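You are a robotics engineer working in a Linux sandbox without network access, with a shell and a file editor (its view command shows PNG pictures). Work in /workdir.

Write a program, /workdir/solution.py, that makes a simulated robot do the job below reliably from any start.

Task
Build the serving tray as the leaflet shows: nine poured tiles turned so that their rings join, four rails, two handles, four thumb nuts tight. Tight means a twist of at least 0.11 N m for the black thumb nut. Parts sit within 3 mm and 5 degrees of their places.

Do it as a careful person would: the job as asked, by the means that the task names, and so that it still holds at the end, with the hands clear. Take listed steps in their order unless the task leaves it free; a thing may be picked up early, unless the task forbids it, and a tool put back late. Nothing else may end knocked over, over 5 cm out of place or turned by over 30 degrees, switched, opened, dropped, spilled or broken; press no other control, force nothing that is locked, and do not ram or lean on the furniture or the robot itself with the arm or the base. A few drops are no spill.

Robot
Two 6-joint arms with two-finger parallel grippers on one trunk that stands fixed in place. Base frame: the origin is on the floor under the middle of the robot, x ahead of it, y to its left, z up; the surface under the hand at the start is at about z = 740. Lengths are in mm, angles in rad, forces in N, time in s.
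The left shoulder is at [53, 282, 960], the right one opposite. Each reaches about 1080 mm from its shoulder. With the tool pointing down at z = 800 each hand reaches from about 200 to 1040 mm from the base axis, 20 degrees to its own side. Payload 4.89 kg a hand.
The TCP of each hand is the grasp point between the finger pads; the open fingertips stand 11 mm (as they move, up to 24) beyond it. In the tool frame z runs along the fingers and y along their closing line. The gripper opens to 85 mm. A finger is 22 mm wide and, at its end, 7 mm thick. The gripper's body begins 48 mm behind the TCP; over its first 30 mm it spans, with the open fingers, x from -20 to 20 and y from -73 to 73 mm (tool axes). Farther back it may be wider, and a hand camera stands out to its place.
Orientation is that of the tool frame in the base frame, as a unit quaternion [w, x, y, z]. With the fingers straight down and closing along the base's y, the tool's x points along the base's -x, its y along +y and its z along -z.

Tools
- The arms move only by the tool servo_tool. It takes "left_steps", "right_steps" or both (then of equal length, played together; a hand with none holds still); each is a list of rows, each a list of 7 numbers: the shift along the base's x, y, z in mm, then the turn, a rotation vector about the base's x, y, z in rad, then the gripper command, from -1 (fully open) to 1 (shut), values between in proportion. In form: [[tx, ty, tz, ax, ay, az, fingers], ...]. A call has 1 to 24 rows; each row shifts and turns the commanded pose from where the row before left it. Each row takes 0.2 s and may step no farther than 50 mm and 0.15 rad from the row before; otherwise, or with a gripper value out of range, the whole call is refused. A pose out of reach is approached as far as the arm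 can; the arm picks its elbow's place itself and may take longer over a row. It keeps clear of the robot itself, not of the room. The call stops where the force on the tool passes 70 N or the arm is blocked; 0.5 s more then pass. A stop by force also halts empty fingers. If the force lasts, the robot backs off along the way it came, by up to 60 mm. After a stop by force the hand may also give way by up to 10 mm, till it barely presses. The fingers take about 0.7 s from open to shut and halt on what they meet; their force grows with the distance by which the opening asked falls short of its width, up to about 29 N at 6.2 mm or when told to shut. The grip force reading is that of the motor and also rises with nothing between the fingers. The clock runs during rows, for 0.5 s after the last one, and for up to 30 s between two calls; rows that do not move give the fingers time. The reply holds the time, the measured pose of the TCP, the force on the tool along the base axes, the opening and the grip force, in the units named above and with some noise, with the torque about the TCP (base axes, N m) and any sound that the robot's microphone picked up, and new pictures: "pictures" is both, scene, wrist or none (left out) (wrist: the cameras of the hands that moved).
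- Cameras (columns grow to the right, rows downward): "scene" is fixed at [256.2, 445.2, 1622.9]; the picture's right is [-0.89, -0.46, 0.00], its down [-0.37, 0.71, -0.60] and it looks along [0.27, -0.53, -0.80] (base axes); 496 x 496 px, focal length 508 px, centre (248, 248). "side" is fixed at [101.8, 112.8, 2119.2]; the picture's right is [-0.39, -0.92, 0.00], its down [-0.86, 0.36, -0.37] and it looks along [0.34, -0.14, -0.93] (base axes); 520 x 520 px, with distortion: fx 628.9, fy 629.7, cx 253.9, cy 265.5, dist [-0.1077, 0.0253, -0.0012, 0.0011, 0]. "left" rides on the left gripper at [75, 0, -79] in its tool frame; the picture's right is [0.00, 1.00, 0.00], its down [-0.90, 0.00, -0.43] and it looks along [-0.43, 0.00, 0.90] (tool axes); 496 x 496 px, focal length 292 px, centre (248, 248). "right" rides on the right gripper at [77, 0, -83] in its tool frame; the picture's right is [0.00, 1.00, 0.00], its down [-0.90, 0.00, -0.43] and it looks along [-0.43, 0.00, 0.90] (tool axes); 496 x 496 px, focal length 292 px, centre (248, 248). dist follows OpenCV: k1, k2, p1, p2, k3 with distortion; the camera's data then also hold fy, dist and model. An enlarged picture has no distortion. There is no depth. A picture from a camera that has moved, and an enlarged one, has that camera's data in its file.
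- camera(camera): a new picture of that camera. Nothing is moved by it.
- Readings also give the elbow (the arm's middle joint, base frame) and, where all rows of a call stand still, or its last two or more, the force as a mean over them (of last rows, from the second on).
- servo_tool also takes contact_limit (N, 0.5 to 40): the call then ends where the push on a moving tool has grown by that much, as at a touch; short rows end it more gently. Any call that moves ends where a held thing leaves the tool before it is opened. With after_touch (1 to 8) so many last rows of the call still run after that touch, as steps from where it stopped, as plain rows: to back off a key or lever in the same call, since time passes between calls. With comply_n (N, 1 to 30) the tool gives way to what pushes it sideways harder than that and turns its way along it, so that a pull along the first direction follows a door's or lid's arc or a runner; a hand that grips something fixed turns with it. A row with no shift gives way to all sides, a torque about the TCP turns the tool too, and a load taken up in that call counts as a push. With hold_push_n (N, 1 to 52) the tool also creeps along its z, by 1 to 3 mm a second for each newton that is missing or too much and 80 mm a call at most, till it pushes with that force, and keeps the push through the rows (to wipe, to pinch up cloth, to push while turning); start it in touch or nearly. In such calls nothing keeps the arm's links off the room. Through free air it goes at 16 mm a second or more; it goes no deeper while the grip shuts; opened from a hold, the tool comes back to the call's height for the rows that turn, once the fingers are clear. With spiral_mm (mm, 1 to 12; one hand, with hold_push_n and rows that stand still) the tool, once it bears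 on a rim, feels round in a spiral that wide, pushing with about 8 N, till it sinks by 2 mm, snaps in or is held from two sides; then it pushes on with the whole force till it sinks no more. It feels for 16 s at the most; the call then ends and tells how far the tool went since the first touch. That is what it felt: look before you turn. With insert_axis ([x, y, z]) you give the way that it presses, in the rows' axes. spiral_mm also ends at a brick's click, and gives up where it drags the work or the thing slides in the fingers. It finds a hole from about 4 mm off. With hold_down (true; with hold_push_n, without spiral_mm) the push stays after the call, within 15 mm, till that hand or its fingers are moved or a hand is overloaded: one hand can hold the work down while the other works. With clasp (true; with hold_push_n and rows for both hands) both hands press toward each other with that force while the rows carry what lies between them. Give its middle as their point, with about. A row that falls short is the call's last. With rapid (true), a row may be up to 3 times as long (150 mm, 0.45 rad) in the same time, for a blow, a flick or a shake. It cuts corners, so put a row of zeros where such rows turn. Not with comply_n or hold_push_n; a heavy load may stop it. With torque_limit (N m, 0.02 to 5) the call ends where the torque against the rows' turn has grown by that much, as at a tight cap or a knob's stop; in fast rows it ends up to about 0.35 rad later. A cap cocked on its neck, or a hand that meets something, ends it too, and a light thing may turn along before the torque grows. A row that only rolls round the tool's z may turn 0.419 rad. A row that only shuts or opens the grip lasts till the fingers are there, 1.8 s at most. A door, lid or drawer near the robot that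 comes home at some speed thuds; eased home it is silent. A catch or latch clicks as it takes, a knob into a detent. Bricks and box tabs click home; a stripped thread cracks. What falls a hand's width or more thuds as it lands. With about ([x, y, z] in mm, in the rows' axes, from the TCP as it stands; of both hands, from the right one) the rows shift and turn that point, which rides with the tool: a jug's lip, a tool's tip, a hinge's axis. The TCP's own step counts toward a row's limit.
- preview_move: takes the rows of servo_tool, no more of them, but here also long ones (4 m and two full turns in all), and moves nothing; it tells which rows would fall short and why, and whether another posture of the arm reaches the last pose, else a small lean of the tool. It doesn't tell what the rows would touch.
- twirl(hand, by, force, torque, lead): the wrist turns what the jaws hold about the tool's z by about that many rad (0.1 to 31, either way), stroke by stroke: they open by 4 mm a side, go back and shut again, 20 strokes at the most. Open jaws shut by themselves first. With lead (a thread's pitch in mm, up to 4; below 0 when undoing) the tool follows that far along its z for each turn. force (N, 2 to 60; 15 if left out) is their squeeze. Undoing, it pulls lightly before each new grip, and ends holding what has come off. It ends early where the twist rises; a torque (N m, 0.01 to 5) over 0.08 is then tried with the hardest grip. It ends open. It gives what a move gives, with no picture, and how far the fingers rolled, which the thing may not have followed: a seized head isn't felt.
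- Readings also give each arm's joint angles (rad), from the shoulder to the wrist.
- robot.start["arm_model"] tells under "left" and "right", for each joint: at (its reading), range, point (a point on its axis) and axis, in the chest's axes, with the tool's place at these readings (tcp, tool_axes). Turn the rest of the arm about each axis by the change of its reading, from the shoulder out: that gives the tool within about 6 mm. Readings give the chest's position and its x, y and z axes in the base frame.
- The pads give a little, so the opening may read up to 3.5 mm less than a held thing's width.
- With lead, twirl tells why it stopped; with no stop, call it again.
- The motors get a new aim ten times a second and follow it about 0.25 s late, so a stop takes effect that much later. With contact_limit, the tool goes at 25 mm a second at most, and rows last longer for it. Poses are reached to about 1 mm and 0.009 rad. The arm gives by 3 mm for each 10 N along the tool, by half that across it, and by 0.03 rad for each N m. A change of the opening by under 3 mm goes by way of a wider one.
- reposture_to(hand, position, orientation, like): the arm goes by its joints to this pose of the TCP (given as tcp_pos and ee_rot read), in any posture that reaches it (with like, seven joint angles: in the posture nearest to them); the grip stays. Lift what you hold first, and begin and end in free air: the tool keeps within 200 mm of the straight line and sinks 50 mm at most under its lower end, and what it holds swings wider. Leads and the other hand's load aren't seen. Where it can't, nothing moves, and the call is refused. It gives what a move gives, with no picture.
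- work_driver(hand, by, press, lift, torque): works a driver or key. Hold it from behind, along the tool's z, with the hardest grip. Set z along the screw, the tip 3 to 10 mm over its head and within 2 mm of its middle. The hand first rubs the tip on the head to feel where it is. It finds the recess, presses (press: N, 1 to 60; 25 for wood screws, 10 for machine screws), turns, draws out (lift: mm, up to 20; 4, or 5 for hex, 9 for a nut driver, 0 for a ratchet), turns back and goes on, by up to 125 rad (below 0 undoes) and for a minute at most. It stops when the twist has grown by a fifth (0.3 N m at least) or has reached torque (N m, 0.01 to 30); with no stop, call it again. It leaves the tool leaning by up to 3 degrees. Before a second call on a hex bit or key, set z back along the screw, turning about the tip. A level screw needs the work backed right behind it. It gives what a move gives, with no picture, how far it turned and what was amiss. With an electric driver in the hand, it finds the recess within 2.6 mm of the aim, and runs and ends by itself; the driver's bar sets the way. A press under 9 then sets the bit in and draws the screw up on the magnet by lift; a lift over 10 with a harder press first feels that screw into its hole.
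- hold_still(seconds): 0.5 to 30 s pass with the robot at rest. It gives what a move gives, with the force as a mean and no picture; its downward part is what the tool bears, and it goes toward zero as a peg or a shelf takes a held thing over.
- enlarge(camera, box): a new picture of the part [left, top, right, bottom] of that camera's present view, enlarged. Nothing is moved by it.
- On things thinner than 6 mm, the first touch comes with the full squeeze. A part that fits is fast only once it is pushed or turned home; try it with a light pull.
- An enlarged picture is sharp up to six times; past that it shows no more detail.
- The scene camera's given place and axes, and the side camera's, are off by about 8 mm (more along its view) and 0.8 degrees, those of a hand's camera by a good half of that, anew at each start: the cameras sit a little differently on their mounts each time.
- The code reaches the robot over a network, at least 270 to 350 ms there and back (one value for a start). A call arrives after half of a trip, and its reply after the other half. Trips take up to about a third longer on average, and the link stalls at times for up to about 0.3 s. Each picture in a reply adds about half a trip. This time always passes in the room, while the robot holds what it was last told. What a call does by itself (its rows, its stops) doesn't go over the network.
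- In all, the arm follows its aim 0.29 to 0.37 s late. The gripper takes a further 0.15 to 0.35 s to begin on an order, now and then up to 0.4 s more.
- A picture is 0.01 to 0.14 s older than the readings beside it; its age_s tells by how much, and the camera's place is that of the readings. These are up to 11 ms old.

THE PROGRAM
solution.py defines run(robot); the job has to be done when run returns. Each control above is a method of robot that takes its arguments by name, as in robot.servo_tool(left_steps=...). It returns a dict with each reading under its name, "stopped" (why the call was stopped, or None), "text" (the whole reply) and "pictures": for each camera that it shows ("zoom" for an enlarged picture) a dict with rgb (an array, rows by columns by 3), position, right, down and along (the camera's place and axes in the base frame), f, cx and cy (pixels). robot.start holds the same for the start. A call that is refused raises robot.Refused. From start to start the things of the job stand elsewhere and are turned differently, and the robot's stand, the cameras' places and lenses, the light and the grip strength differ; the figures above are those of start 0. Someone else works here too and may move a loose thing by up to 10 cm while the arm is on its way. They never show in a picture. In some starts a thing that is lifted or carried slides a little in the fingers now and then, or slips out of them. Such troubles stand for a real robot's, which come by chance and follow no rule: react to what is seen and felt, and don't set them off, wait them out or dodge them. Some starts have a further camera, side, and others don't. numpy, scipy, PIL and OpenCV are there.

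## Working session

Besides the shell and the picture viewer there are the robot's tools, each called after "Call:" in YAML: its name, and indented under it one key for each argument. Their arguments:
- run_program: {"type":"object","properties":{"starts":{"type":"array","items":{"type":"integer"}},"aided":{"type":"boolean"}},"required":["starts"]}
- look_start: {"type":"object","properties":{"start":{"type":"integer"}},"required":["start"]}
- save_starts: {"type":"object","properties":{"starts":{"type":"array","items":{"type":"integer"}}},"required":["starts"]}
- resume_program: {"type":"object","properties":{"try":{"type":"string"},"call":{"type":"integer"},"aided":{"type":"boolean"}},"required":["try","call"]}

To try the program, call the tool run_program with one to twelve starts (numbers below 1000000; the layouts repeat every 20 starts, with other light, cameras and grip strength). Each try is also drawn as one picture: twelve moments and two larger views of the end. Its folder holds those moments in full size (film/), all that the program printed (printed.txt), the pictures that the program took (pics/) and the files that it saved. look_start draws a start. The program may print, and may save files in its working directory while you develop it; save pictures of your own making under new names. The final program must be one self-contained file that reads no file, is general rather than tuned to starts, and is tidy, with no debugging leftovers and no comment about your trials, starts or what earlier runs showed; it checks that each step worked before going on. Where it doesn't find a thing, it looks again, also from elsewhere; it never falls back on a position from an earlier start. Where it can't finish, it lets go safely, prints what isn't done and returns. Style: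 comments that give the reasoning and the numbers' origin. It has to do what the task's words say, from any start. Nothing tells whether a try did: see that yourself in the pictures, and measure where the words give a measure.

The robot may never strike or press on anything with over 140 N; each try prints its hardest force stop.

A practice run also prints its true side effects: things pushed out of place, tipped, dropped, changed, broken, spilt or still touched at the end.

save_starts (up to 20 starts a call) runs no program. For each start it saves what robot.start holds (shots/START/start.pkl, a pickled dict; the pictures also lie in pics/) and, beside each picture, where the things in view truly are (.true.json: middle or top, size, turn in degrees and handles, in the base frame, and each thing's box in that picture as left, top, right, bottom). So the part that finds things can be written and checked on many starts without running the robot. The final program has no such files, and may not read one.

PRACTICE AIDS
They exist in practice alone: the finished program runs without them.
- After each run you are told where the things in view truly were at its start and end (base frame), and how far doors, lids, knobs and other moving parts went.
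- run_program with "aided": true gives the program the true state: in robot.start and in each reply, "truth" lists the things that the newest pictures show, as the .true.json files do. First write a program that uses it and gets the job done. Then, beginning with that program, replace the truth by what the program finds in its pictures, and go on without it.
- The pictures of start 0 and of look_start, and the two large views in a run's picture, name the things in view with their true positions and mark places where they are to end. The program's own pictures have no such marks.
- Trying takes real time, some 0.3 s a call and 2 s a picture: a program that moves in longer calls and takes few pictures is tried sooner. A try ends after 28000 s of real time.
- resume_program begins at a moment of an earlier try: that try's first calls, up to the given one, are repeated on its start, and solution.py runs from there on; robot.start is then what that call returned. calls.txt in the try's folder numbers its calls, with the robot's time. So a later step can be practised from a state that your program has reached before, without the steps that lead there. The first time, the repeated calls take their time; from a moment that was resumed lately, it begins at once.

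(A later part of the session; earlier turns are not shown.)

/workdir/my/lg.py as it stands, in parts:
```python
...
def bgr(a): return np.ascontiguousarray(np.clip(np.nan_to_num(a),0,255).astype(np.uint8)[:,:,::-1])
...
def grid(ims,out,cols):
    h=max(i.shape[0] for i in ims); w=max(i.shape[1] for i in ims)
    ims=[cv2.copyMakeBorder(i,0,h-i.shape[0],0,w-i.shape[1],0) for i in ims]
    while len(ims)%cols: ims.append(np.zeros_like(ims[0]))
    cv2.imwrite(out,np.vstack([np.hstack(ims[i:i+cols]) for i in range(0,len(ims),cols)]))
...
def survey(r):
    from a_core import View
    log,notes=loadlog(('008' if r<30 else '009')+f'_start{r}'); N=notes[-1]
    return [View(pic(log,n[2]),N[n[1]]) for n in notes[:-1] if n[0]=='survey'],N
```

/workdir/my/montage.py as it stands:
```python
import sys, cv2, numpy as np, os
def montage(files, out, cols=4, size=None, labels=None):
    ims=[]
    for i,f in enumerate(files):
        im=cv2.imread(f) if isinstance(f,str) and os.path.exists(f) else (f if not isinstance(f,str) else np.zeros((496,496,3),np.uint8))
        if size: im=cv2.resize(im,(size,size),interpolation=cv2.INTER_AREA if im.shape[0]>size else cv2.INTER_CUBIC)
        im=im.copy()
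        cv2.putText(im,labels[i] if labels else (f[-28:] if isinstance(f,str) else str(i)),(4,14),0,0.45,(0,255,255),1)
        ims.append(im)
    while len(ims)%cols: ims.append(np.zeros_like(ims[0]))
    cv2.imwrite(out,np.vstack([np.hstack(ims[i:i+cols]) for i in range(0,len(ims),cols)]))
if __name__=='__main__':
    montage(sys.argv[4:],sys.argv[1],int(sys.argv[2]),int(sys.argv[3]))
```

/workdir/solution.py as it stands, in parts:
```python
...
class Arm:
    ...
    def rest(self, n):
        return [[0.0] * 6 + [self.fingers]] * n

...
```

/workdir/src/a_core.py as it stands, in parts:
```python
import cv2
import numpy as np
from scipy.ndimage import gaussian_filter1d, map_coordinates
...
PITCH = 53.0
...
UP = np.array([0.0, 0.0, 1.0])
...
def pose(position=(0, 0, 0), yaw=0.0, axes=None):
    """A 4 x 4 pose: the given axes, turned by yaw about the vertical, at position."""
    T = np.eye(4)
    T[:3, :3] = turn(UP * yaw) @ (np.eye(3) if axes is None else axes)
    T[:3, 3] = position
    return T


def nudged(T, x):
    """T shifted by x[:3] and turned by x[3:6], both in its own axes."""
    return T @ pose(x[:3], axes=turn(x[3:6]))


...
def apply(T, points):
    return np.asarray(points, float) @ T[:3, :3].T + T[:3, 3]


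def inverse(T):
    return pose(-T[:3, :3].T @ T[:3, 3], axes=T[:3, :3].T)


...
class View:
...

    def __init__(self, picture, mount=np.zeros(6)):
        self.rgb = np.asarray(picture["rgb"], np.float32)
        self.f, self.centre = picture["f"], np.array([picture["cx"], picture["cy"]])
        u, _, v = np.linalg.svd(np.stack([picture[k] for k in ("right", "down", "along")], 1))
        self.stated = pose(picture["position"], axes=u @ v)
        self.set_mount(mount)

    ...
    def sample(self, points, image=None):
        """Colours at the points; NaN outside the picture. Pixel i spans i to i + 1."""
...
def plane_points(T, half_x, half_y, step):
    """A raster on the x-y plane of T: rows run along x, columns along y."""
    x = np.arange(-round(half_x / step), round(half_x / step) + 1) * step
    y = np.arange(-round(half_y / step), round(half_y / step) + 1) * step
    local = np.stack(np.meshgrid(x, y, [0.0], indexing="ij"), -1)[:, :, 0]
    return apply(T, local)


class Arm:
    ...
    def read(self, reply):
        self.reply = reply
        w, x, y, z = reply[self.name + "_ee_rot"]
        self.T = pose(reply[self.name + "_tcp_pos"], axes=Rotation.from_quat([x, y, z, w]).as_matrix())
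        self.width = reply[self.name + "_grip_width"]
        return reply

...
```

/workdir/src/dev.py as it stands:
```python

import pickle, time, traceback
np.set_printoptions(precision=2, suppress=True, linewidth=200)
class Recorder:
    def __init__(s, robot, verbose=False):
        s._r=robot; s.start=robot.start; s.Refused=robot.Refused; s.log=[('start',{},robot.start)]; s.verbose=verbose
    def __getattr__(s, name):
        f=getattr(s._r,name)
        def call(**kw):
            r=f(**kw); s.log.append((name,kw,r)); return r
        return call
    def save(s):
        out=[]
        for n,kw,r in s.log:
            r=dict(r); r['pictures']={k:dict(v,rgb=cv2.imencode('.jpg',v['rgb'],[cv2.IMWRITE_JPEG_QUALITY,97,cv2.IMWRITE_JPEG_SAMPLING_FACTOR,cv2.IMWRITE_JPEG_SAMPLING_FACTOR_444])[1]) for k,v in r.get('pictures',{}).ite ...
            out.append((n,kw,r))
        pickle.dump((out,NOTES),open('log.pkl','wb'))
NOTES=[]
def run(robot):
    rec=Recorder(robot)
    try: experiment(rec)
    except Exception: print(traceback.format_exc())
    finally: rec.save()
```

View /workdir/my/m1.png

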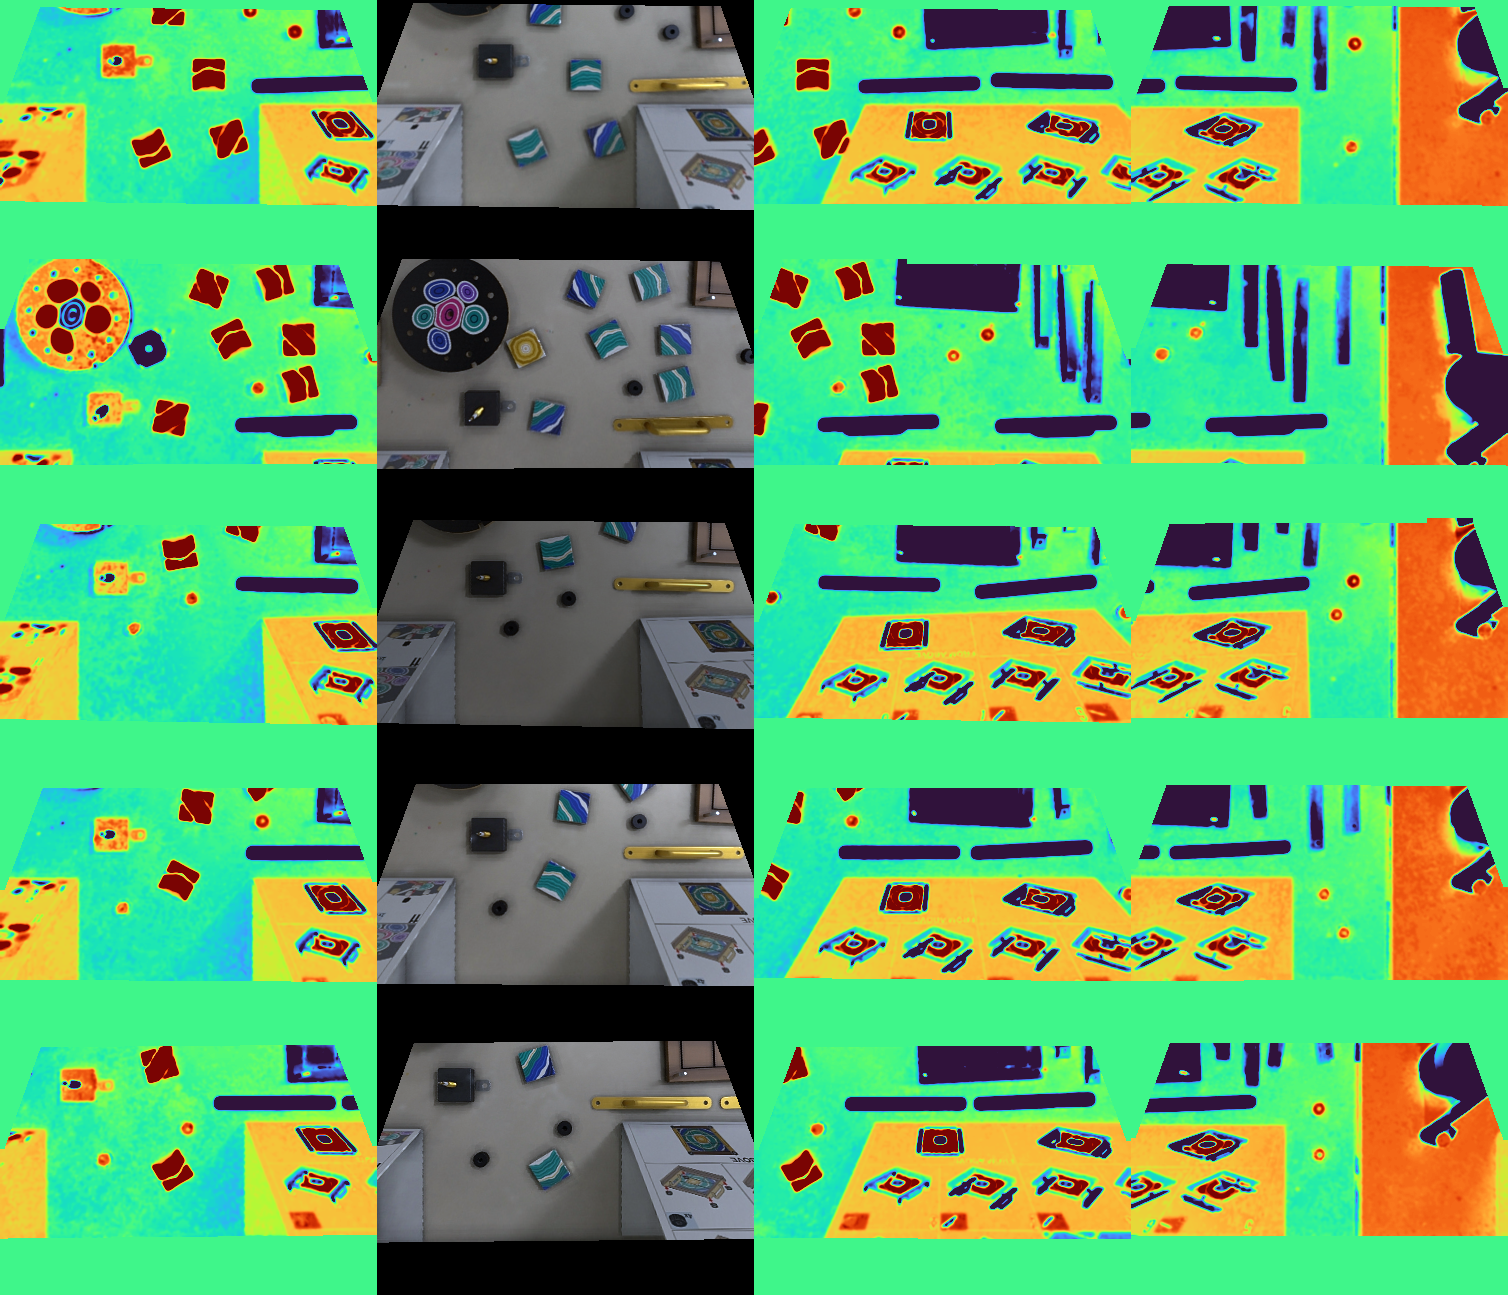

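```bash
cd /workdir; cat > src/b_parts.py <<'E'


STUD = 91.0
BOARD = 12.0

COLOURS = {"table": (120, 120, 120), "white": (155, 165, 185), "gold": (145, 120, 40), "teal": (20, 100, 115),
           "blue": (30, 50, 145), "navy": (22, 28, 65), "walnut": (82, 58, 58), "brass": (135, 102, 28),
           "black": (26, 28, 33)}
RINGS = ((8, "white"), (30, "gold"), (35.5, "white"), (60.5, "teal"), (67, "white"), (79, "teal"),
         (93, "blue"), (99, "white"), (999, "navy"))


def tone(rgb):
    """Two colour ratios and the lightness, in logarithms: a colour cast or dim light only shifts them."""
    log = np.log(np.asarray(rgb, np.float32) + 8)
    return np.stack([log[..., 0] - log[..., 1], log[..., 2] - log[..., 1], 0.5 * log.mean(-1)], -1)


class Kind:
    """A sort of part. Its origin is the middle of its underside, and x runs along it."""

    def __init__(self, name, half, height, turns, tips, opening, colour=None, cell=None, end_height=None):
        self.name, self.half, self.height = name, np.array(half, float), height
        self.turns, self.tips, self.opening = turns, tips, opening
        self.colour, self.cell = colour, cell
        self.end_height = height if end_height is None else end_height
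        self.long = half[0] > half[1]

    def covers(self, points, margin=0.0):
        if self is NUT:
            return np.hypot(points[..., 0], points[..., 1]) <= self.half[0] + margin
        return (np.abs(points[..., :2]) <= self.half + margin).all(-1)

    def top(self, points):
        return np.where(np.abs(points[..., 0]) > 2 * STUD - 101, self.end_height, self.height)

    def paint(self, points):
        """The tones seen from above at the points, with bare table all round."""
        if self.cell is None:
            rgb = np.array(COLOURS[self.colour])
        else:
            radius = np.linalg.norm(points[..., :2] + PITCH * np.array(self.cell), axis=-1)
            ring = np.searchsorted([r for r, _ in RINGS], radius)
            rgb = np.array([COLOURS[name] for _, name in RINGS])[ring]
        return tone(np.where(self.covers(points)[..., None], rgb, COLOURS["table"]))

    @functools.cache
    def pattern(self, step, margin=6.0):
        """A raster of points on and around the part, and their tones as a camera would blur them."""
        points = plane_points(np.eye(4), *(self.half + margin), step)
        shifts = plane_points(np.eye(4), 1.8, 1.8, 0.6).reshape(-1, 3)
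        tones = np.mean([self.paint(points + shift) for shift in shifts], 0)
        points[..., 2] = self.top(points)
        return points, tones


MIDDLE = Kind("middle tile", (25, 25), 10, 4, 4.0, 62, cell=(0, 0))
EDGE = Kind("edge tile", (25, 25), 10, 1, 4.0, 62, cell=(1, 0))
CORNER = Kind("corner tile", (25, 25), 10, 1, 6.0, 62, cell=(1, 1))
LOW_RAIL = Kind("lower rail", (101, 10), 18, 2, 11.0, 30, "walnut", end_height=9)
HIGH_RAIL = Kind("upper rail", (101, 10), 18, 2, 11.0, 30, "walnut")
HANDLE = Kind("handle", (101, 10), 4, 2, 24.0, 26, "brass")
NUT = Kind("thumb nut", (11, 11), 10, 1, 3.0, 34, "black")
KINDS = (MIDDLE, EDGE, CORNER, LOW_RAIL, HIGH_RAIL, HANDLE, NUT)


def likeness(view, kind, T, margin=6.0):
    """Correlation (1 at best) between the picture and a part lying at T, and the picture's contrast."""
    points, tones = kind.pattern(1.5, margin)
    seen = view.sample(apply(T, points), view.tones)
    # Where a flank of the part faces the camera, the rim beyond it shows that flank, not the table.
    eye = apply(inverse(T), view.eye)
    foot = points + (eye - points) * (points[..., 2:] / (points[..., 2:] - eye[2]))
    known = np.isfinite(seen[..., 0])
    if known.mean() < 0.9:
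        return 0.0, 0.0
    known &= kind.covers(points) | ~kind.covers(foot)
    seen, tones = seen[known] - seen[known].mean(0), tones[known] - tones[known].mean(0)
    product = (seen * tones).sum()
    return product / np.sqrt((seen ** 2).sum() * (tones ** 2).sum() + 1e-9), product / (tones ** 2).sum()


def climb(view, kind, T, first=3.0, last=0.5):
    """Slides and turns T to where the likeness is best."""
    moves = np.eye(6)[[0, 1] if kind is NUT else [0, 1, 5]] / [1, 1, 1, 1, 1, kind.half[0]]
    best, size = likeness(view, kind, T)[0], first
    while size >= last:
        trials = [nudged(T, move * size * sign) for move in moves for sign in (-1, 1)]
        scores = [likeness(view, kind, trial)[0] for trial in trials]
        if max(scores) > best:
            best, T = max(scores), trials[np.argmax(scores)]
        else:
            size /= 2
    return best, T


class Part:
    def __init__(self, kind, T, score):
        self.kind, self.T, self.score = kind, T, score

    def overlaps(self, other):
        """Whether the two cannot both be there: a middle point of one lies in the other."""
        return any(b.kind.covers(apply(inverse(b.T) @ a.T, np.outer([-0.5, 0, 0.5], [a.kind.half[0], 0, 0]))).any()
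                   for a, b in ((self, other), (other, self)))


def without_doubles(parts):
    kept = []
    for part in sorted(parts, key=lambda p: -p.score):
        if not any(part.overlaps(other) for other in kept):
            kept.append(part)
    return kept


def find_parts(view, centre, radius, kinds=KINDS):
    """The parts lying on the level of centre, within about that radius of it."""
    step, hits = 3.0, []
    blurred = cv2.GaussianBlur(view.tones, (0, 0), 1.0 * view.f / (view.eye[2] - centre[2]))
    for i, yaw in enumerate(np.radians(np.arange(0, 90, 3.75))):
        points = plane_points(pose(centre + 8 * UP, yaw), radius, radius, step)
        image = view.sample(points, blurred)
        image = np.where(np.isnan(image), np.nanmedian(image[::4, ::4], axis=(0, 1)), image)
        for kind in kinds:
            # Only long parts need the fine steps in heading; both sorts of rail look alike at this size.
            if (i % 3 and not kind.long) or (i and kind is NUT) or (kind is LOW_RAIL and HIGH_RAIL in kinds):
                continue
            for quarter in range(1 if kind is NUT else 4 // kind.turns):
                model = np.ascontiguousarray(np.rot90(kind.pattern(step)[1], quarter))
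                match = cv2.matchTemplate(image, model, cv2.TM_CCOEFF_NORMED)
                peaks = (match > 0.55) & (match == cv2.dilate(match, np.ones((7, 7), np.uint8)))
                for row, col in np.argwhere(peaks):
                    place = points[row + model.shape[0] // 2, col + model.shape[1] // 2] - 8 * UP
                    hits.append(Part(kind, pose(place, yaw + quarter * np.pi / 2), match[row, col]))
    parts = []
    for kind in kinds:
        for hit in without_doubles([h for h in hits if h.kind is kind and likeness(view, kind, h.T)[1] > 0.2]):
            for sort in (LOW_RAIL, HIGH_RAIL) if kind is HIGH_RAIL else (kind,):
                score, T = climb(view, sort, hit.T)
                if score > 0.6 and likeness(view, sort, T)[1] > 0.3:
                    parts.append(Part(sort, T, score))
    return without_doubles(parts)
E
python3 - <<'E'
s=open('/workdir/src/a_core.py').read()
s=s.replace("import cv2\n","import functools\n\nimport cv2\n")
s=s.replace("mount=np.zeros(6)):\n        self.rgb = np.asarray(picture[\"rgb\"], np.float32)\n","mount=np.zeros(6)):\n        self.rgb = np.asarray(picture[\"rgb\"], np.float32)\n        self.tones = tone(self.rgb)\n")
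open('/workdir/src/a_core.py','w').write(s)
E
cat > my/mk.sh <<'E'
cd /workdir; cat src/[a-f]_*.py > my/sol.py
E
sh my/mk.sh; cat > my/t_find.py <<'E'
import sys,time; sys.path.insert(0,'my')
from lg import *
from sol import *
import sol; sys.modules['a_core']=sol
ims=[]
for r in map(int,sys.argv[1:]):
    vs,N=survey(r); allp=[]; t=time.time()
    canvas=np.zeros((401,551,3),np.float32); C=pose([630,-40,745]); P=plane_points(C,400,550,2); bestang=np.full(P.shape[:2],9.)
    for v in vs:
        v.tones[280:]=np.nan; v.rgb[280:]=np.nan
        ps=find_parts(v,np.array([v.eye[0]+80,v.eye[1],740]),330); allp+=ps
        im=v.sample(P); ang=np.linalg.norm(P[...,:2]-v.eye[:2],axis=-1)/400; m=np.isfinite(im[...,0])&(ang<bestang); canvas[m]=im[m]; bestang[m]=ang[m]
    ps=without_doubles(allp); im=bgr(canvas*1.3)
    print(r,round(time.time()-t,1),{k.name:sorted([round(float(p.score),2) for p in ps if p.kind is k])[::-1] for k in KINDS})
    for p in ps:
        q=(apply(inverse(C)@p.T,np.array([[1,1,0],[1,-1,0],[-1,-1,0],[-1,1,0]])*np.r_[p.kind.half,0])[:,:2]/2+[200,275])[:,::-1]
        col=[(0,255,255),(0,255,0),(255,0,255),(255,255,0),(0,0,255),(255,255,255),(0,165,255)][KINDS.index(p.kind)]
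        cv2.polylines(im,[np.round(q*8).astype(np.int32)],True,col,1,cv2.LINE_AA,3); cv2.circle(im,tuple(np.round(q[0] if p.kind is CORNER else (q[0]+q[1])/2).astype(int).tolist()),2,col,-1)
        cv2.putText(im,f'{p.score:.2f}'[1:],tuple((q.mean(0)+[8,0]).astype(int).tolist()),0,.35,(255,255,255),1)
    cv2.putText(im,str(r),(5,15),0,.6,(0,255,255),1); ims.append(im)
grid(ims,'my/m1.png',3)
E
python3 my/t_find.py 20 21 22 24 26 34
```

```text
20 17.0 {'middle tile': [0.86], 'edge tile': [0.89, 0.89, 0.88, 0.88], 'corner tile': [0.85, 0.84, 0.82, 0.68], 'lower rail': [], 'upper rail': [], 'handle': [0.91, 0.91], 'thumb nut': [0.92, 0.91, 0.91, 0.81, 0.64]}
21 15.2 {'middle tile': [0.89], 'edge tile': [0.89, 0.89, 0.89, 0.87], 'corner tile': [0.86, 0.84, 0.8], 'lower rail': [], 'upper rail': [], 'handle': [0.92, 0.92], 'thumb nut': [0.93, 0.89, 0.81, 0.6]}
22 13.0 {'middle tile': [], 'edge tile': [0.89, 0.89, 0.89, 0.88], 'corner tile': [0.85, 0.85, 0.84], 'lower rail': [], 'upper rail': [], 'handle': [0.91, 0.89], 'thumb nut': [0.94, 0.9, 0.88, 0.87, 0.65]}
24 14.5 {'middle tile': [0.85], 'edge tile': [0.89, 0.89, 0.88], 'corner tile': [0.86, 0.85, 0.84, 0.83], 'lower rail': [0.77], 'upper rail': [], 'handle': [0.92, 0.91], 'thumb nut': [0.9, 0.9, 0.87, 0.86, 0.85, 0.84, 0.64, 0.63]}
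26 16.9 {'middle tile': [0.84], 'edge tile': [0.89, 0.89, 0.88, 0.88], 'corner tile': [0.86, 0.85, 0.85], 'lower rail': [], 'upper rail': [], 'handle': [0.79, 0.78], 'thumb nut': [0.92, 0.92, 0.91, 0.91]}
34 16.0 {'middle tile': [], 'edge tile': [0.89, 0.89, 0.87], 'corner tile': [0.86, 0.86, 0.85, 0.85], 'lower rail': [], 'upper rail': [], 'handle': [0.92, 0.91], 'thumb nut': [0.91, 0.91, 0.89, 0.89, 0.82, 0.81, 0.64]}
```

View /workdir/my/m1.png

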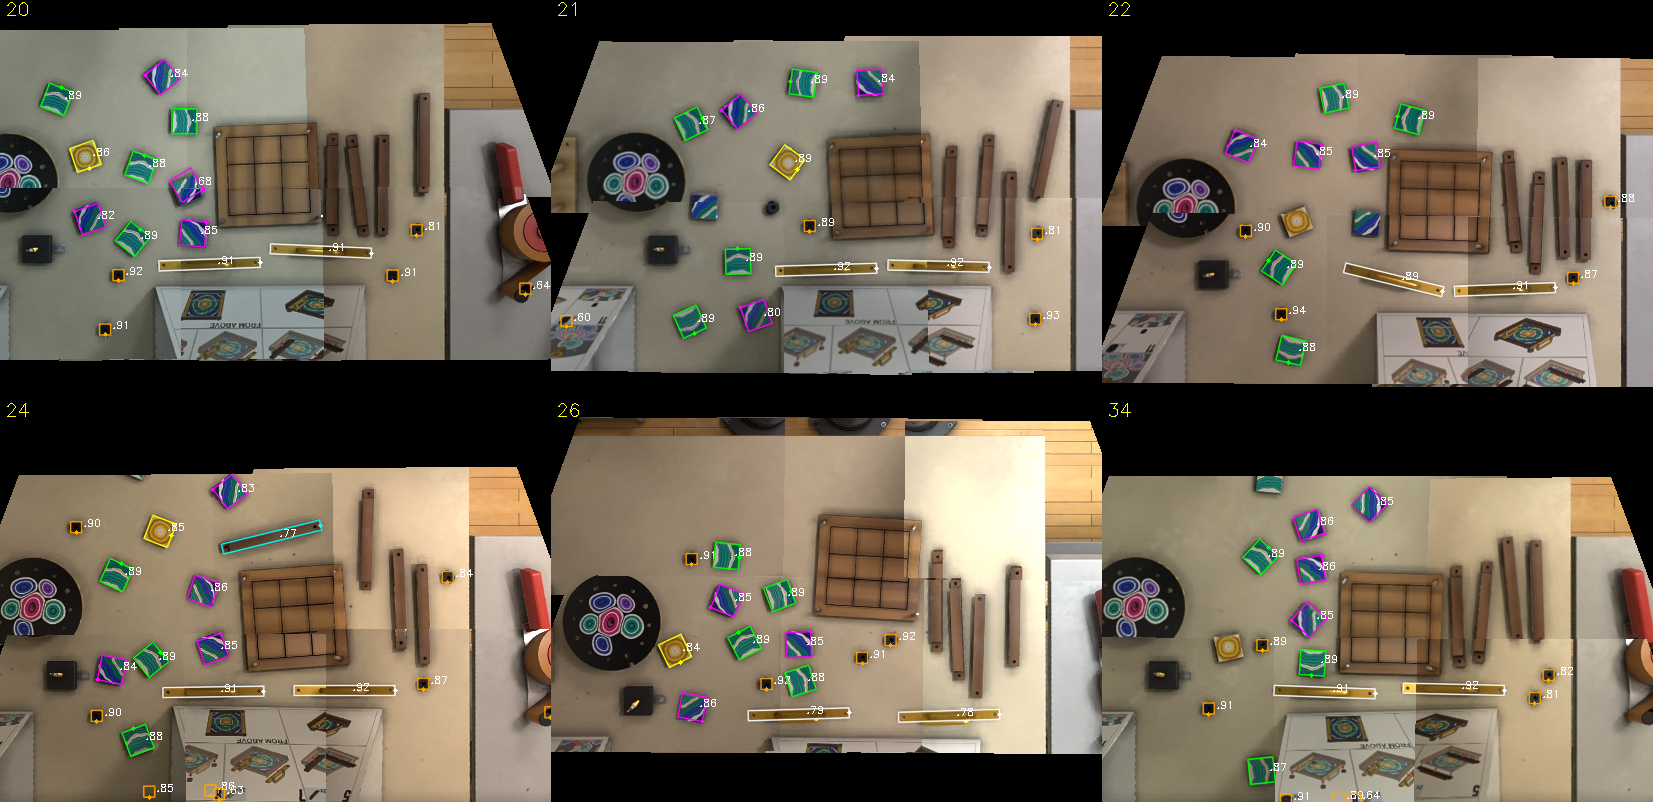

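```bash
cd /workdir; cat > src/a_core.py <<'E'
import functools

import cv2
import numpy as np
from scipy.ndimage import gaussian_filter1d, map_coordinates
from scipy.optimize import least_squares
from scipy.spatial.transform import Rotation

DOWN = np.diag([-1.0, 1.0, -1.0])
UP = np.array([0.0, 0.0, 1.0])


class Trouble(Exception):
    """A step did not work out."""


# ---------------------------------------------------------------- poses

def turn(vector):
    return Rotation.from_rotvec(vector).as_matrix()


def rotvec(matrix):
    return Rotation.from_matrix(matrix).as_rotvec()


def pose(position=(0, 0, 0), yaw=0.0, axes=None):
    """A 4 x 4 pose: the given axes, turned by yaw about the vertical, at position."""
    T = np.eye(4)
    T[:2, :2] = [[np.cos(yaw), -np.sin(yaw)], [np.sin(yaw), np.cos(yaw)]]
    if axes is not None:
        T[:3, :3] = T[:3, :3] @ axes
    T[:3, 3] = position
    return T


def nudged(T, x):
    """T shifted by x[:3] and turned by x[3:6], both in its own axes."""
    return T @ pose(x[:3], axes=turn(x[3:6]))


def raised(T, height):
    return pose(UP * height) @ T


def at_height(T, z):
    return raised(T, z - T[2, 3])


def apply(T, points):
    return np.asarray(points, float) @ T[:3, :3].T + T[:3, 3]


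def inverse(T):
    return pose(-T[:3, :3].T @ T[:3, 3], axes=T[:3, :3].T)


def yaw_of(T):
    """Heading, read off the y axis: that is the same for a part and for a tool pointing down."""
    return np.arctan2(-T[0, 1], T[1, 1])


def tilt_of(T):
    return np.arccos(min(abs(T[2, 2]), 1.0))


def wrap(angle, period=2 * np.pi):
    return (angle + period / 2) % period - period / 2


def corners(T, half_x, half_y, z=0.0):
    return apply(T, [[sx * half_x, sy * half_y, z] for sx in (-1, 1) for sy in (-1, 1)])


def plane_points(T, half_x, half_y, step):
    """A raster on the x-y plane of T: rows run along x, columns along y."""
    x = np.arange(-round(half_x / step), round(half_x / step) + 1) * step
    y = np.arange(-round(half_y / step), round(half_y / step) + 1) * step
    return T[:3, 3] + x[:, None, None] * T[:3, 0] + y[:, None] * T[:3, 1]


# ---------------------------------------------------------------- pictures

def tone(rgb):
    """Two colour ratios and the lightness, in logarithms: a colour cast or dim light only shifts them."""
    log = np.log(np.asarray(rgb, np.float32) + 8)
    return np.stack([log[..., 0] - log[..., 1], log[..., 2] - log[..., 1], 0.5 * log.mean(-1)], -1)


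class View:
    """A picture with its camera. `mount` corrects the camera's stated pose."""

    def __init__(self, picture, mount=np.zeros(6)):
        self.rgb = np.asarray(picture["rgb"], np.float32)
        self.tones = tone(self.rgb)
        self.f, self.centre = picture["f"], np.array([picture["cx"], picture["cy"]])
        u, _, v = np.linalg.svd(np.stack([picture[k] for k in ("right", "down", "along")], 1))
        self.stated = pose(picture["position"], axes=u @ v)
        self.set_mount(mount)

    def set_mount(self, mount):
        self.T = nudged(self.stated, mount)
        self.eye = self.T[:3, 3]

    def project(self, points):
        d = (np.asarray(points, float) - self.eye) @ self.T[:3, :3]
        return self.centre + self.f * d[..., :2] / np.maximum(d[..., 2:], 1e-3)

    def on_plane(self, pixels, T, z=0.0):
        """Where the pixels' rays meet the level z of the frame T, in T's axes."""
        d = (np.asarray(pixels, float) - self.centre) / self.f
        rays = np.concatenate([d, np.ones(d.shape[:-1] + (1,))], -1) @ self.T[:3, :3].T @ T[:3, :3]
        eye = apply(inverse(T), self.eye)
        return eye + rays * ((z - eye[2]) / rays[..., 2])[..., None]

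    def sample(self, points, image=None):
        """The picture's values at the points; NaN outside it. Pixel i spans i to i + 1."""
        uv = (self.project(points) - 0.5).astype(np.float32)
        image = self.rgb if image is None else image
        out = cv2.remap(image, uv.reshape(len(uv), -1, 2), None, cv2.INTER_LINEAR, borderValue=(np.nan,) * 4)
        return out.reshape(uv.shape[:-1] + image.shape[2:])

    def hide_beyond(self, points):
        """Blanks the rows from the uppermost of these points down, to leave out the fingers."""
        row = max(int(self.project(points)[:, 1].min()) - 3, 0)
        self.rgb[row:] = self.tones[row:] = np.nan
        return self


# ---------------------------------------------------------------- arms

def tip_length(opening):
    """How far the fingertips stand beyond the TCP; measured by touching the table."""
    return np.interp(opening, [0, 20, 30, 50, 60, 70, 85], [23.9, 24.1, 23.4, 20.8, 18.9, 16.3, 10.9])


def hand_points(opening):
    """Points on the outside of the hand, in the tool's axes: fingers, links, body, camera."""
    tip, inner = tip_length(opening), opening / 2
    boxes = [(11, inner, tip), (11, inner + 7, tip), (11, inner + 12, tip - 18), (14, inner + 24, tip - 40),
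             (20, inner / 3 + 59, -48), (20, inner / 3 + 59, -78)]
    points = [[sx * x, sy * y, z] for x, y, z in boxes for sx in (-1, 0, 1) for sy in (-1, 1)]
    around = np.linspace(0, 2 * np.pi, 12, endpoint=False)
    points += [[45 * np.cos(a), 45 * np.sin(a), z] for a in around for z in (-78, -140, -200)]
    points += [[x, y, z] for x in (55, 105) for y in (-24, 24) for z in (-65, -115)]
    return np.array(points)


class Arm:
    """One arm. `T` is the tool's measured pose and `aim` the pose that it is taken to be commanded to."""

    def __init__(self, robot, name):
        self.robot, self.name = robot, name
        self.side = 1 if name == "left" else -1
        self.mount, self.fingers = np.zeros(6), -1.0
        self.read(robot.start)
        self.aim = self.T
        self.whole = robot.start["pictures"][name]
        self.stated_camera = inverse(self.T) @ View(self.whole).stated
        self.root = np.add(robot.start["chest position"], robot.start["arm_model"][name]["point"][0])

    def read(self, reply):
        w, x, y, z = reply[self.name + "_ee_rot"]
        self.T = pose(reply[self.name + "_tcp_pos"], axes=Rotation.from_quat([x, y, z, w]).as_matrix())
        self.width = reply[self.name + "_grip_width"]
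        self.force = np.array(reply.get(self.name + "_mean force", reply[self.name + "_wrist_force"]))
        self.moment = np.array(reply[self.name + "_moment"])
        self.stopped = reply["stopped"]
        return reply

    @property
    def camera(self):
        """The hand camera's pose in the tool's axes."""
        return nudged(self.stated_camera, self.mount)

    def reaches(self, T, spare=0.0):
        """Whether the pose is within the arm's reach, and within the wrist's travel with some to spare."""
        # From arm_model: the wrist lies 242 mm behind the TCP, 134 mm beside the arm's plane and 100 mm
        # beyond the end of the forearm; upper arm and forearm stretch to 817 mm; the last joint turns 3.05 rad.
        wrist = apply(T, [0, 0, -242]) - self.root
        distance = max(np.hypot(*wrist[:2]), 135.0)
        stretch = np.hypot(np.sqrt(distance ** 2 - 134 ** 2) - 100, wrist[2])
        straight = np.arctan2(wrist[1], wrist[0]) + self.side * np.arcsin(134 / distance)
        yaw = yaw_of(T)
        return 200 < stretch < 800 and abs(yaw - straight) < 2.85 - spare and abs(yaw) < 2.95 - spare

    def rows(self, start, goal, step):
        """Rows for a straight move. The heading never passes 180 degrees, where the wrist ends."""
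        spin = yaw_of(goal) - yaw_of(start)
        lean = rotvec(turn(-UP * spin) @ goal[:3, :3] @ start[:3, :3].T)
        shift = goal[:3, 3] - start[:3, 3]
        n = int(max(np.linalg.norm(shift) / step, (abs(spin) + np.linalg.norm(lean)) / 0.145)) + 1
        axes = [turn(UP * spin * i / n) @ turn(lean * i / n) for i in range(n + 1)]
        return [[*map(float, shift / n), *map(float, rotvec(b @ a.T)), self.fingers]
                for a, b in zip(axes, axes[1:])]

    def move(self, *goals, step=40.0, rest=3, **options):
        """Goes through the poses and comes to rest. Returns False if something stopped it."""
        rows = []
        for start, goal in zip((self.aim,) + goals, goals):
            rows += self.rows(start, goal, step)
        rows += [[0.0] * 6 + [self.fingers]] * rest
        for part in np.array_split(rows, (len(rows) + 23) // 24):
            self.read(self.robot.servo_tool(**{self.name + "_steps": part.tolist()}, **options))
            if self.stopped:
                self.aim = self.T
                return False
        self.aim = goals[-1] if goals else self.aim
        if goals and np.linalg.norm(self.force) < 2:
            # The tool scatters by about 0.5 mm round its aim, so one reading corrects the aim only in part.
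            off = inverse(self.aim) @ self.T
            self.aim = nudged(self.aim, 0.4 * np.r_[off[:3, 3], rotvec(off[:3, :3])])
        return True

    def go(self, *goals, **options):
        """A move through free air."""
        if not self.move(*goals, **options):
            raise Trouble(f"the {self.name} arm was stopped: {self.stopped}")

    def set_opening(self, opening):
        self.fingers = float(1 - 2 * opening / 85)

    def grip(self, opening):
        self.set_opening(opening)
        self.move(rest=4)

    def settle(self, goal, points, tolerance, tries=8):
        """Brings the points (in the tool's axes) to where the goal puts them. Returns how far off they stay."""
        for i in range(tries + 1):
            error = apply(self.T, points) - apply(goal, points)
            off = max(np.hypot(error[:, 0], error[:, 1]).max(), np.abs(error[:, 2]).max() / 2)
            if off < tolerance or i == tries:
                return off
            # Steps under 1 mm or 0.008 rad may be ignored, so a correction goes by way of a larger one.
            twisted = np.linalg.norm(error - error.mean(0), axis=1).max() > 0.6 * tolerance
            self.go(raised(nudged(goal, [0, 0, 0, 0, 0, 0.012 * twisted]), 1.5), goal, rest=2)

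    def look(self, points=None):
        """A picture from the hand camera, enlarged to just hold the points if there are any."""
        if points is None:
            return View(self.robot.camera(camera=self.name)["pictures"][self.name], self.mount)
        size = len(self.whole["rgb"])
        d = apply(inverse(self.T @ self.camera), points).reshape(-1, 3)
        uv = np.clip([self.whole["cx"], self.whole["cy"]] + self.whole["f"] * d[:, :2] / d[:, 2:], 0, size)
        half = int(np.clip(np.ptp(uv, axis=0).max() / 2 + 2, size / 12 + 1, size / 2))
        if half > 0.42 * size:
            return self.look()
        u, v = np.clip((uv.min(0) + uv.max(0)) / 2, half, size - half).astype(int).tolist()
        reply = self.robot.enlarge(camera=self.name, box=[u - half, v - half, u + half, v + half])
        return View(reply["pictures"]["zoom"], self.mount)

    def look_around(self):
        """The whole picture, down to the fingertips."""
        return self.look().hide_beyond(corners(self.T, 12, self.width / 2, tip_length(self.width)))

    def facing(self, point, distance, yaw=0.0, pitch=0.0, roll=0.0, row=-0.25, column=0.0):
        """The tool pose that shows the point from that distance, above the fingers in the picture."""
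        T = pose(yaw=yaw, axes=turn([0, pitch, 0]) @ turn([roll, 0, 0]) @ DOWN)
        ray = np.array([column, row, 1]) / np.linalg.norm([column, row, 1])
        T[:3, 3] = point - apply(T @ self.camera, ray * distance)
        return T

    def over(self, point, height, yaw=0.0):
        """The pose with the tool pointing down and the camera straight above the point."""
        T = pose(yaw=yaw, axes=DOWN)
        T[:3, 3] = point + UP * height - apply(T, self.camera[:3, 3])
        return T
E
python3 - <<'E'
s=open('/workdir/src/b_parts.py').read()
a=s.index('def tone('); b=s.index('class Kind:')
s=s[:a]+s[b:]
s=s.replace("STUD = 91.0\nBOARD = 12.0\n","""# ---------------------------------------------------------------- the parts

PITCH = 53.0
STUD = 91.0
BOARD = 12.0
STUD_TIP = 32.0
RIB_OUTLINE = np.array([[1.0, 0.0], [1.0, 1.8], [0.3, 3.4]])
""")
s=s.replace('''        return points, tones

''','''        return points, tones

    @functools.cache
    def rim(self):
        """Points on the edges of the upper face, and the directions that lead out of it there."""
        around = np.linspace(0, 2 * np.pi, 16 if self.long else 32, endpoint=False)
        circle = np.stack([np.cos(around), np.sin(around), 0 * around], 1)
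        if self is NUT:
            points, normals = circle * self.half[0], circle
        else:
            marks = []
            for axis in (0, 1):
                span = self.half[1 - axis] - (7.5 if self is HANDLE else 2.5)
                for along in np.linspace(-span, span, max(int(span / 2), 5)):
                    for sign in (-1, 1):
                        normal = sign * np.eye(3)[axis]
                        marks.append((normal * self.half[axis] + along * np.eye(3)[1 - axis], normal))
            if self.long:
                marks += [(3.6 * d + [sign * STUD, 0, 0], -d) for sign in (-1, 1) for d in circle]
            points, normals = map(np.array, zip(*marks))
        return points + np.outer(self.top(points), UP), normals

''')
s+='''

def rim_marks(view, T, points, normals, reach):
    """The pixel of the sharpest change of colour across each rim point, and which points have one."""
    step = 0.1 if reach < 2.5 else 0.2
    across = np.arange(-reach - 4 * step, reach + 4.5 * step, step)
    lines = points[:, None] + normals[:, None] * across[:, None]
    sideways = np.cross(UP, normals)[:, None, None] * np.linspace(-0.6, 0.6, 5)[:, None]
    rgb = view.sample(apply(T, lines[:, :, None] + sideways)).mean(2)
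    change = gaussian_filter1d(rgb, 2, axis=1, order=1, mode="nearest") / step
    # Shadows change only the lightness, so that counts for less than the colour.
    unit = (rgb + 8) / np.linalg.norm(rgb + 8, axis=-1, keepdims=True)
    change -= 0.6 * unit * (change * unit).sum(-1, keepdims=True)
    strength = np.nan_to_num(np.linalg.norm(change, axis=-1))
    best = np.argmax(strength * np.exp(-0.5 * (across / reach) ** 2), 1)
    n = np.arange(len(points))
    found = (strength[n, best] > 4) & (np.abs(across[best]) <= reach) & np.isfinite(rgb).all((1, 2))
    return view.project(apply(T, lines[n, best])), found


def fit_rim(views, T, rim, spread, reaches=(3, 1.5, 0.8), pivot=None):
    """Refines the pose T on the rim. `spread` is how far it may be off along and about the pivot's axes.

    Returns the pose and, for each rim point, whether the picture has an edge right there.
    """
    points, normals = rim
    pivot = T if pivot is None else pivot
    relative, x = inverse(pivot) @ T, np.zeros(6)

    def errors(x):
        moved = nudged(pivot, x * spread) @ relative
        return np.array([((view.on_plane(pixels, moved, points[:, 2]) - points) * normals).sum(1) * found
                         for view, (pixels, found) in zip(views, marks)])

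    for reach in reaches:
        marks = [rim_marks(view, nudged(pivot, x * spread) @ relative, points, normals, reach) for view in views]
        soft = 0.15 * reach

        def cost(x):
            return np.r_[np.sign(e := errors(x).ravel()) * soft * np.sqrt(np.log1p((e / soft) ** 2)), 0.2 * x]

        x = least_squares(cost, x, diff_step=None, xtol=1e-4, ftol=1e-4).x
    good = (np.abs(errors(x)) < 0.3) & np.array([found for _, found in marks])
    return nudged(pivot, x * spread) @ relative, good.any(0)


# ---------------------------------------------------------------- the base

def find_grid(view, centre, radius):
    """Coarse pose of the base, with a score: the best match of its 3 x 3 grid among thin dark lines."""
    step, best = 2.0, (0.0, None)
    points = plane_points(pose(centre), radius, radius, step)
    light = np.nan_to_num(view.sample(points, cv2.GaussianBlur(view.rgb.max(-1), (0, 0), 0.7)))
    closed = cv2.morphologyEx(light, cv2.MORPH_CLOSE, np.ones((5, 5), np.uint8))
    lines = cv2.GaussianBlur(np.minimum((closed - light) / (closed + 10), 0.4), (0, 0), 1.2)
    for yaw in np.radians(np.arange(-45, 45, 2.5)):
        local = np.abs(plane_points(pose(yaw=-yaw), 112, 112, step)[..., :2])
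        off = np.abs(wrap(local - PITCH / 2, PITCH)).min(-1)
        model = (np.exp(-off ** 2 / 18) * (local.max(-1) < 1.5 * PITCH + 3)).astype(np.float32)
        _, score, _, (col, row) = cv2.minMaxLoc(cv2.matchTemplate(lines, model, cv2.TM_CCOEFF_NORMED))
        if score > best[0]:
            best = score, pose(points[row + len(model) // 2, col + len(model) // 2], yaw)
    return best


def rib_marks(view, base, reach, filled=()):
    """Both edges of the bare ribs where they show near their expected places: (axis, offset, pixels)."""
    across = np.arange(-reach, reach + 0.01, 0.1)
    marks = []
    for axis, line, cell in np.ndindex(2, 4, 3):
        if any((c[axis] in (line - 2, line - 1)) and c[1 - axis] == cell - 1 for c in filled):
            continue
        offset = (line - 1.5) * PITCH
        for along in (cell - 1 + np.linspace(-0.3, 0.3, 4)) * PITCH:
            local = np.zeros((len(across), 5, 3))
            local[..., axis], local[..., 1 - axis] = offset + across[:, None], along + np.linspace(-2, 2, 5)
            red = view.sample(apply(base, local))[..., 0].mean(1)
            if np.isnan(red).any():
                continue
            first = last = np.argmin(gaussian_filter1d(red, 5))
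            dark, wood = red[first], min(red[:5].mean(), red[-5:].mean())
            if wood < 1.6 * dark + 10:
                continue
            level = (dark + wood) / 2
            while first > 0 and red[first] < level:
                first -= 1
            while last < len(red) - 1 and red[last] < level:
                last += 1
            edges = np.zeros((2, 3))
            edges[:, 1 - axis] = along
            edges[0, axis] = offset + across[first] + 0.1 * (red[first] - level) / (red[first] - red[first + 1])
            edges[1, axis] = offset + across[last] - 0.1 * (red[last] - level) / (red[last] - red[last - 1])
            if edges[1, axis] - edges[0, axis] < 5:
                marks.append((axis, offset, *view.project(apply(base, edges)).ravel()))
    return np.array(marks).reshape(-1, 6)


def rib_errors(view, base, marks):
    """How far (mm) the ribs' middles are seen from where that base pose puts them."""
    axis, n = marks[:, 0].astype(int), np.arange(len(marks))
    eye = apply(inverse(base), view.eye)
    error = 0
    for sign, pixels in ((-1, marks[:, 2:4]), (1, marks[:, 4:6])):
        seen = view.on_plane(pixels, base)[n, axis]
        slope = (seen - eye[axis]) / eye[2]
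        # On the far side of a rib the outline is its top, not its foot.
        outline = (RIB_OUTLINE[:, 0] + sign * slope[:, None] * RIB_OUTLINE[:, 1]).max(1)
        error = error + (seen - marks[:, 1] - sign * outline) / 2
    return error


def fit_ribs(views, base, reaches, filled=(), height=False, mount=None):
    """Refines the base's pose on its ribs; if asked, also its height and the camera's mount.

    Returns the pose, the mount, and the least number of marks that agree in any view and direction.
    """
    x = np.r_[base[:3, 3], yaw_of(base), np.zeros(6) if mount is None else mount]
    free = np.array([True, True, height, True] + [mount is not None] * 6)
    scale = np.array([1, 1, 1, 0.01, 1, 1, 1, 0.01, 0.01, 0.01])

    def errors(values):
        x[free] = values
        if mount is not None:
            for view in views:
                view.set_mount(x[4:])
        return [rib_errors(view, pose(x[:3], x[3]), m) for view, m in zip(views, marks)]

    for reach in reaches:
        marks = [rib_marks(view, pose(x[:3], x[3]), reach, filled) for view in views]
        start = x[free]
        # A weak pull toward the start keeps a fit on few marks from wandering.
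        fit = least_squares(lambda v: np.concatenate(errors(v) + [(v - start) / scale[free] / 100]), start,
                            loss="soft_l1", f_scale=0.15, x_scale=scale[free])
        final = errors(fit.x)
    good = min((np.abs(e[m[:, 0] == axis]) < 0.45).sum() for e, m in zip(final, marks) for axis in (0, 1))
    return pose(x[:3], x[3]), x[4:], good
'''
open('/workdir/src/b_parts.py','w').write(s)
E
cat > src/c_table.py <<'E'


# ---------------------------------------------------------------- what stands in the way

class Table:
    """A map of the table: where it is bare, the leaflets and the wall behind, and other people's things."""

    STEP = 3.0
    CLUTTER = 60.0
    WALL = 195.0
    LEAN = np.radians(30)
    BOARD_TOP = 270.0

    def __init__(self, z):
        self.z = z
        self.points = plane_points(pose([660, 0, z]), 510, 690, self.STEP)
        self.x, self.y = self.points[:, 0, 0], self.points[0, :, 1]
        self.seen, self.bare, self.paper = (np.zeros(self.points.shape[:2], bool) for _ in range(3))
        self.foot, self.boards = None, np.zeros(len(self.y), bool)
        self.clutter = np.full(self.seen.shape, 999.0, np.float32)

    def add(self, view, table_tone):
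        tones = view.sample(self.points, cv2.GaussianBlur(view.tones, (0, 0), 1.2)) - table_tone
        # Against the table, paper is about 0.15 bluer than red; the table itself varies by 0.05.
        cool = tones[..., 1] - tones[..., 0]
        glare = view.sample(self.points).max(-1) > 250
        self.seen |= np.isfinite(cool)
        self.bare |= (np.abs(cool) < 0.075) & (np.abs(tones[..., 0]) < 0.06) | glare & (np.abs(cool) < 0.14)
        self.paper |= (cool > 0.09) & (cool < 0.3) & (tones[..., 2] > -0.3)

    def find_foot(self):
        """Finds the line on which the leaflets stand: behind it much more of the table's width is paper."""
        width = (self.paper & ~self.bare).sum(1) * self.STEP
        rise = np.convolve(width, np.r_[np.ones(4), -np.ones(4)] / 4, "same")
        if rise.max() > 120:
            self.foot = self.x[np.argmax(rise)] - self.STEP
        return self.foot is not None

    def finish(self, outlines):
        """Works out the obstacles. What lies within the outlines (pose, half sizes) belongs to the job."""
        ours = np.zeros_like(self.seen)
        for T, half in outlines:
            ours |= (np.abs(apply(inverse(T), self.points)[..., :2]) < np.add(half, 10)).all(-1)
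        taken = self.seen & ~self.bare & ~ours
        front = (self.x > self.foot - 450) & (self.x < self.foot - 10)
        self.left = self.y[(self.bare[front].sum(0) * self.STEP > 150).nonzero()[0].max()]
        self.front = self.x[(self.bare.sum(1) * self.STEP > 300).nonzero()[0].min()]
        back = (self.x > self.foot + 15) & (self.x < self.foot + 160)
        boards = (taken[back].sum(0) > self.bare[back].sum(0)) & (self.y < self.left)
        self.boards = cv2.morphologyEx(boards.astype(np.uint8), cv2.MORPH_OPEN, np.ones((9, 1))).ravel() > 0
        taken &= ((self.x > self.front + 10) & (self.x < self.foot - 10))[:, None]
        taken &= (self.y < self.left - 10)
        taken = cv2.morphologyEx(taken.astype(np.uint8), cv2.MORPH_OPEN, np.ones((5, 5)))
        taken[:, self.y > self.left + 70] = 1
        self.clutter = cv2.distanceTransform(1 - taken, cv2.DIST_L2, 5) * self.STEP - self.STEP

    def cell(self, points):
        return [(points[..., 0] - self.x[0]) / self.STEP, (points[..., 1] - self.y[0]) / self.STEP]

    def beside_boards(self, y):
        return np.abs(np.subtract.outer(y, self.y[self.boards])).min(-1, initial=999) - self.STEP

    def gap_to_tall(self, points):
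        """Least distance from the points to the leaflets, taken as solid wedges, and to the wall."""
        depth, height = points[:, 0] - self.foot, points[:, 2] - self.z
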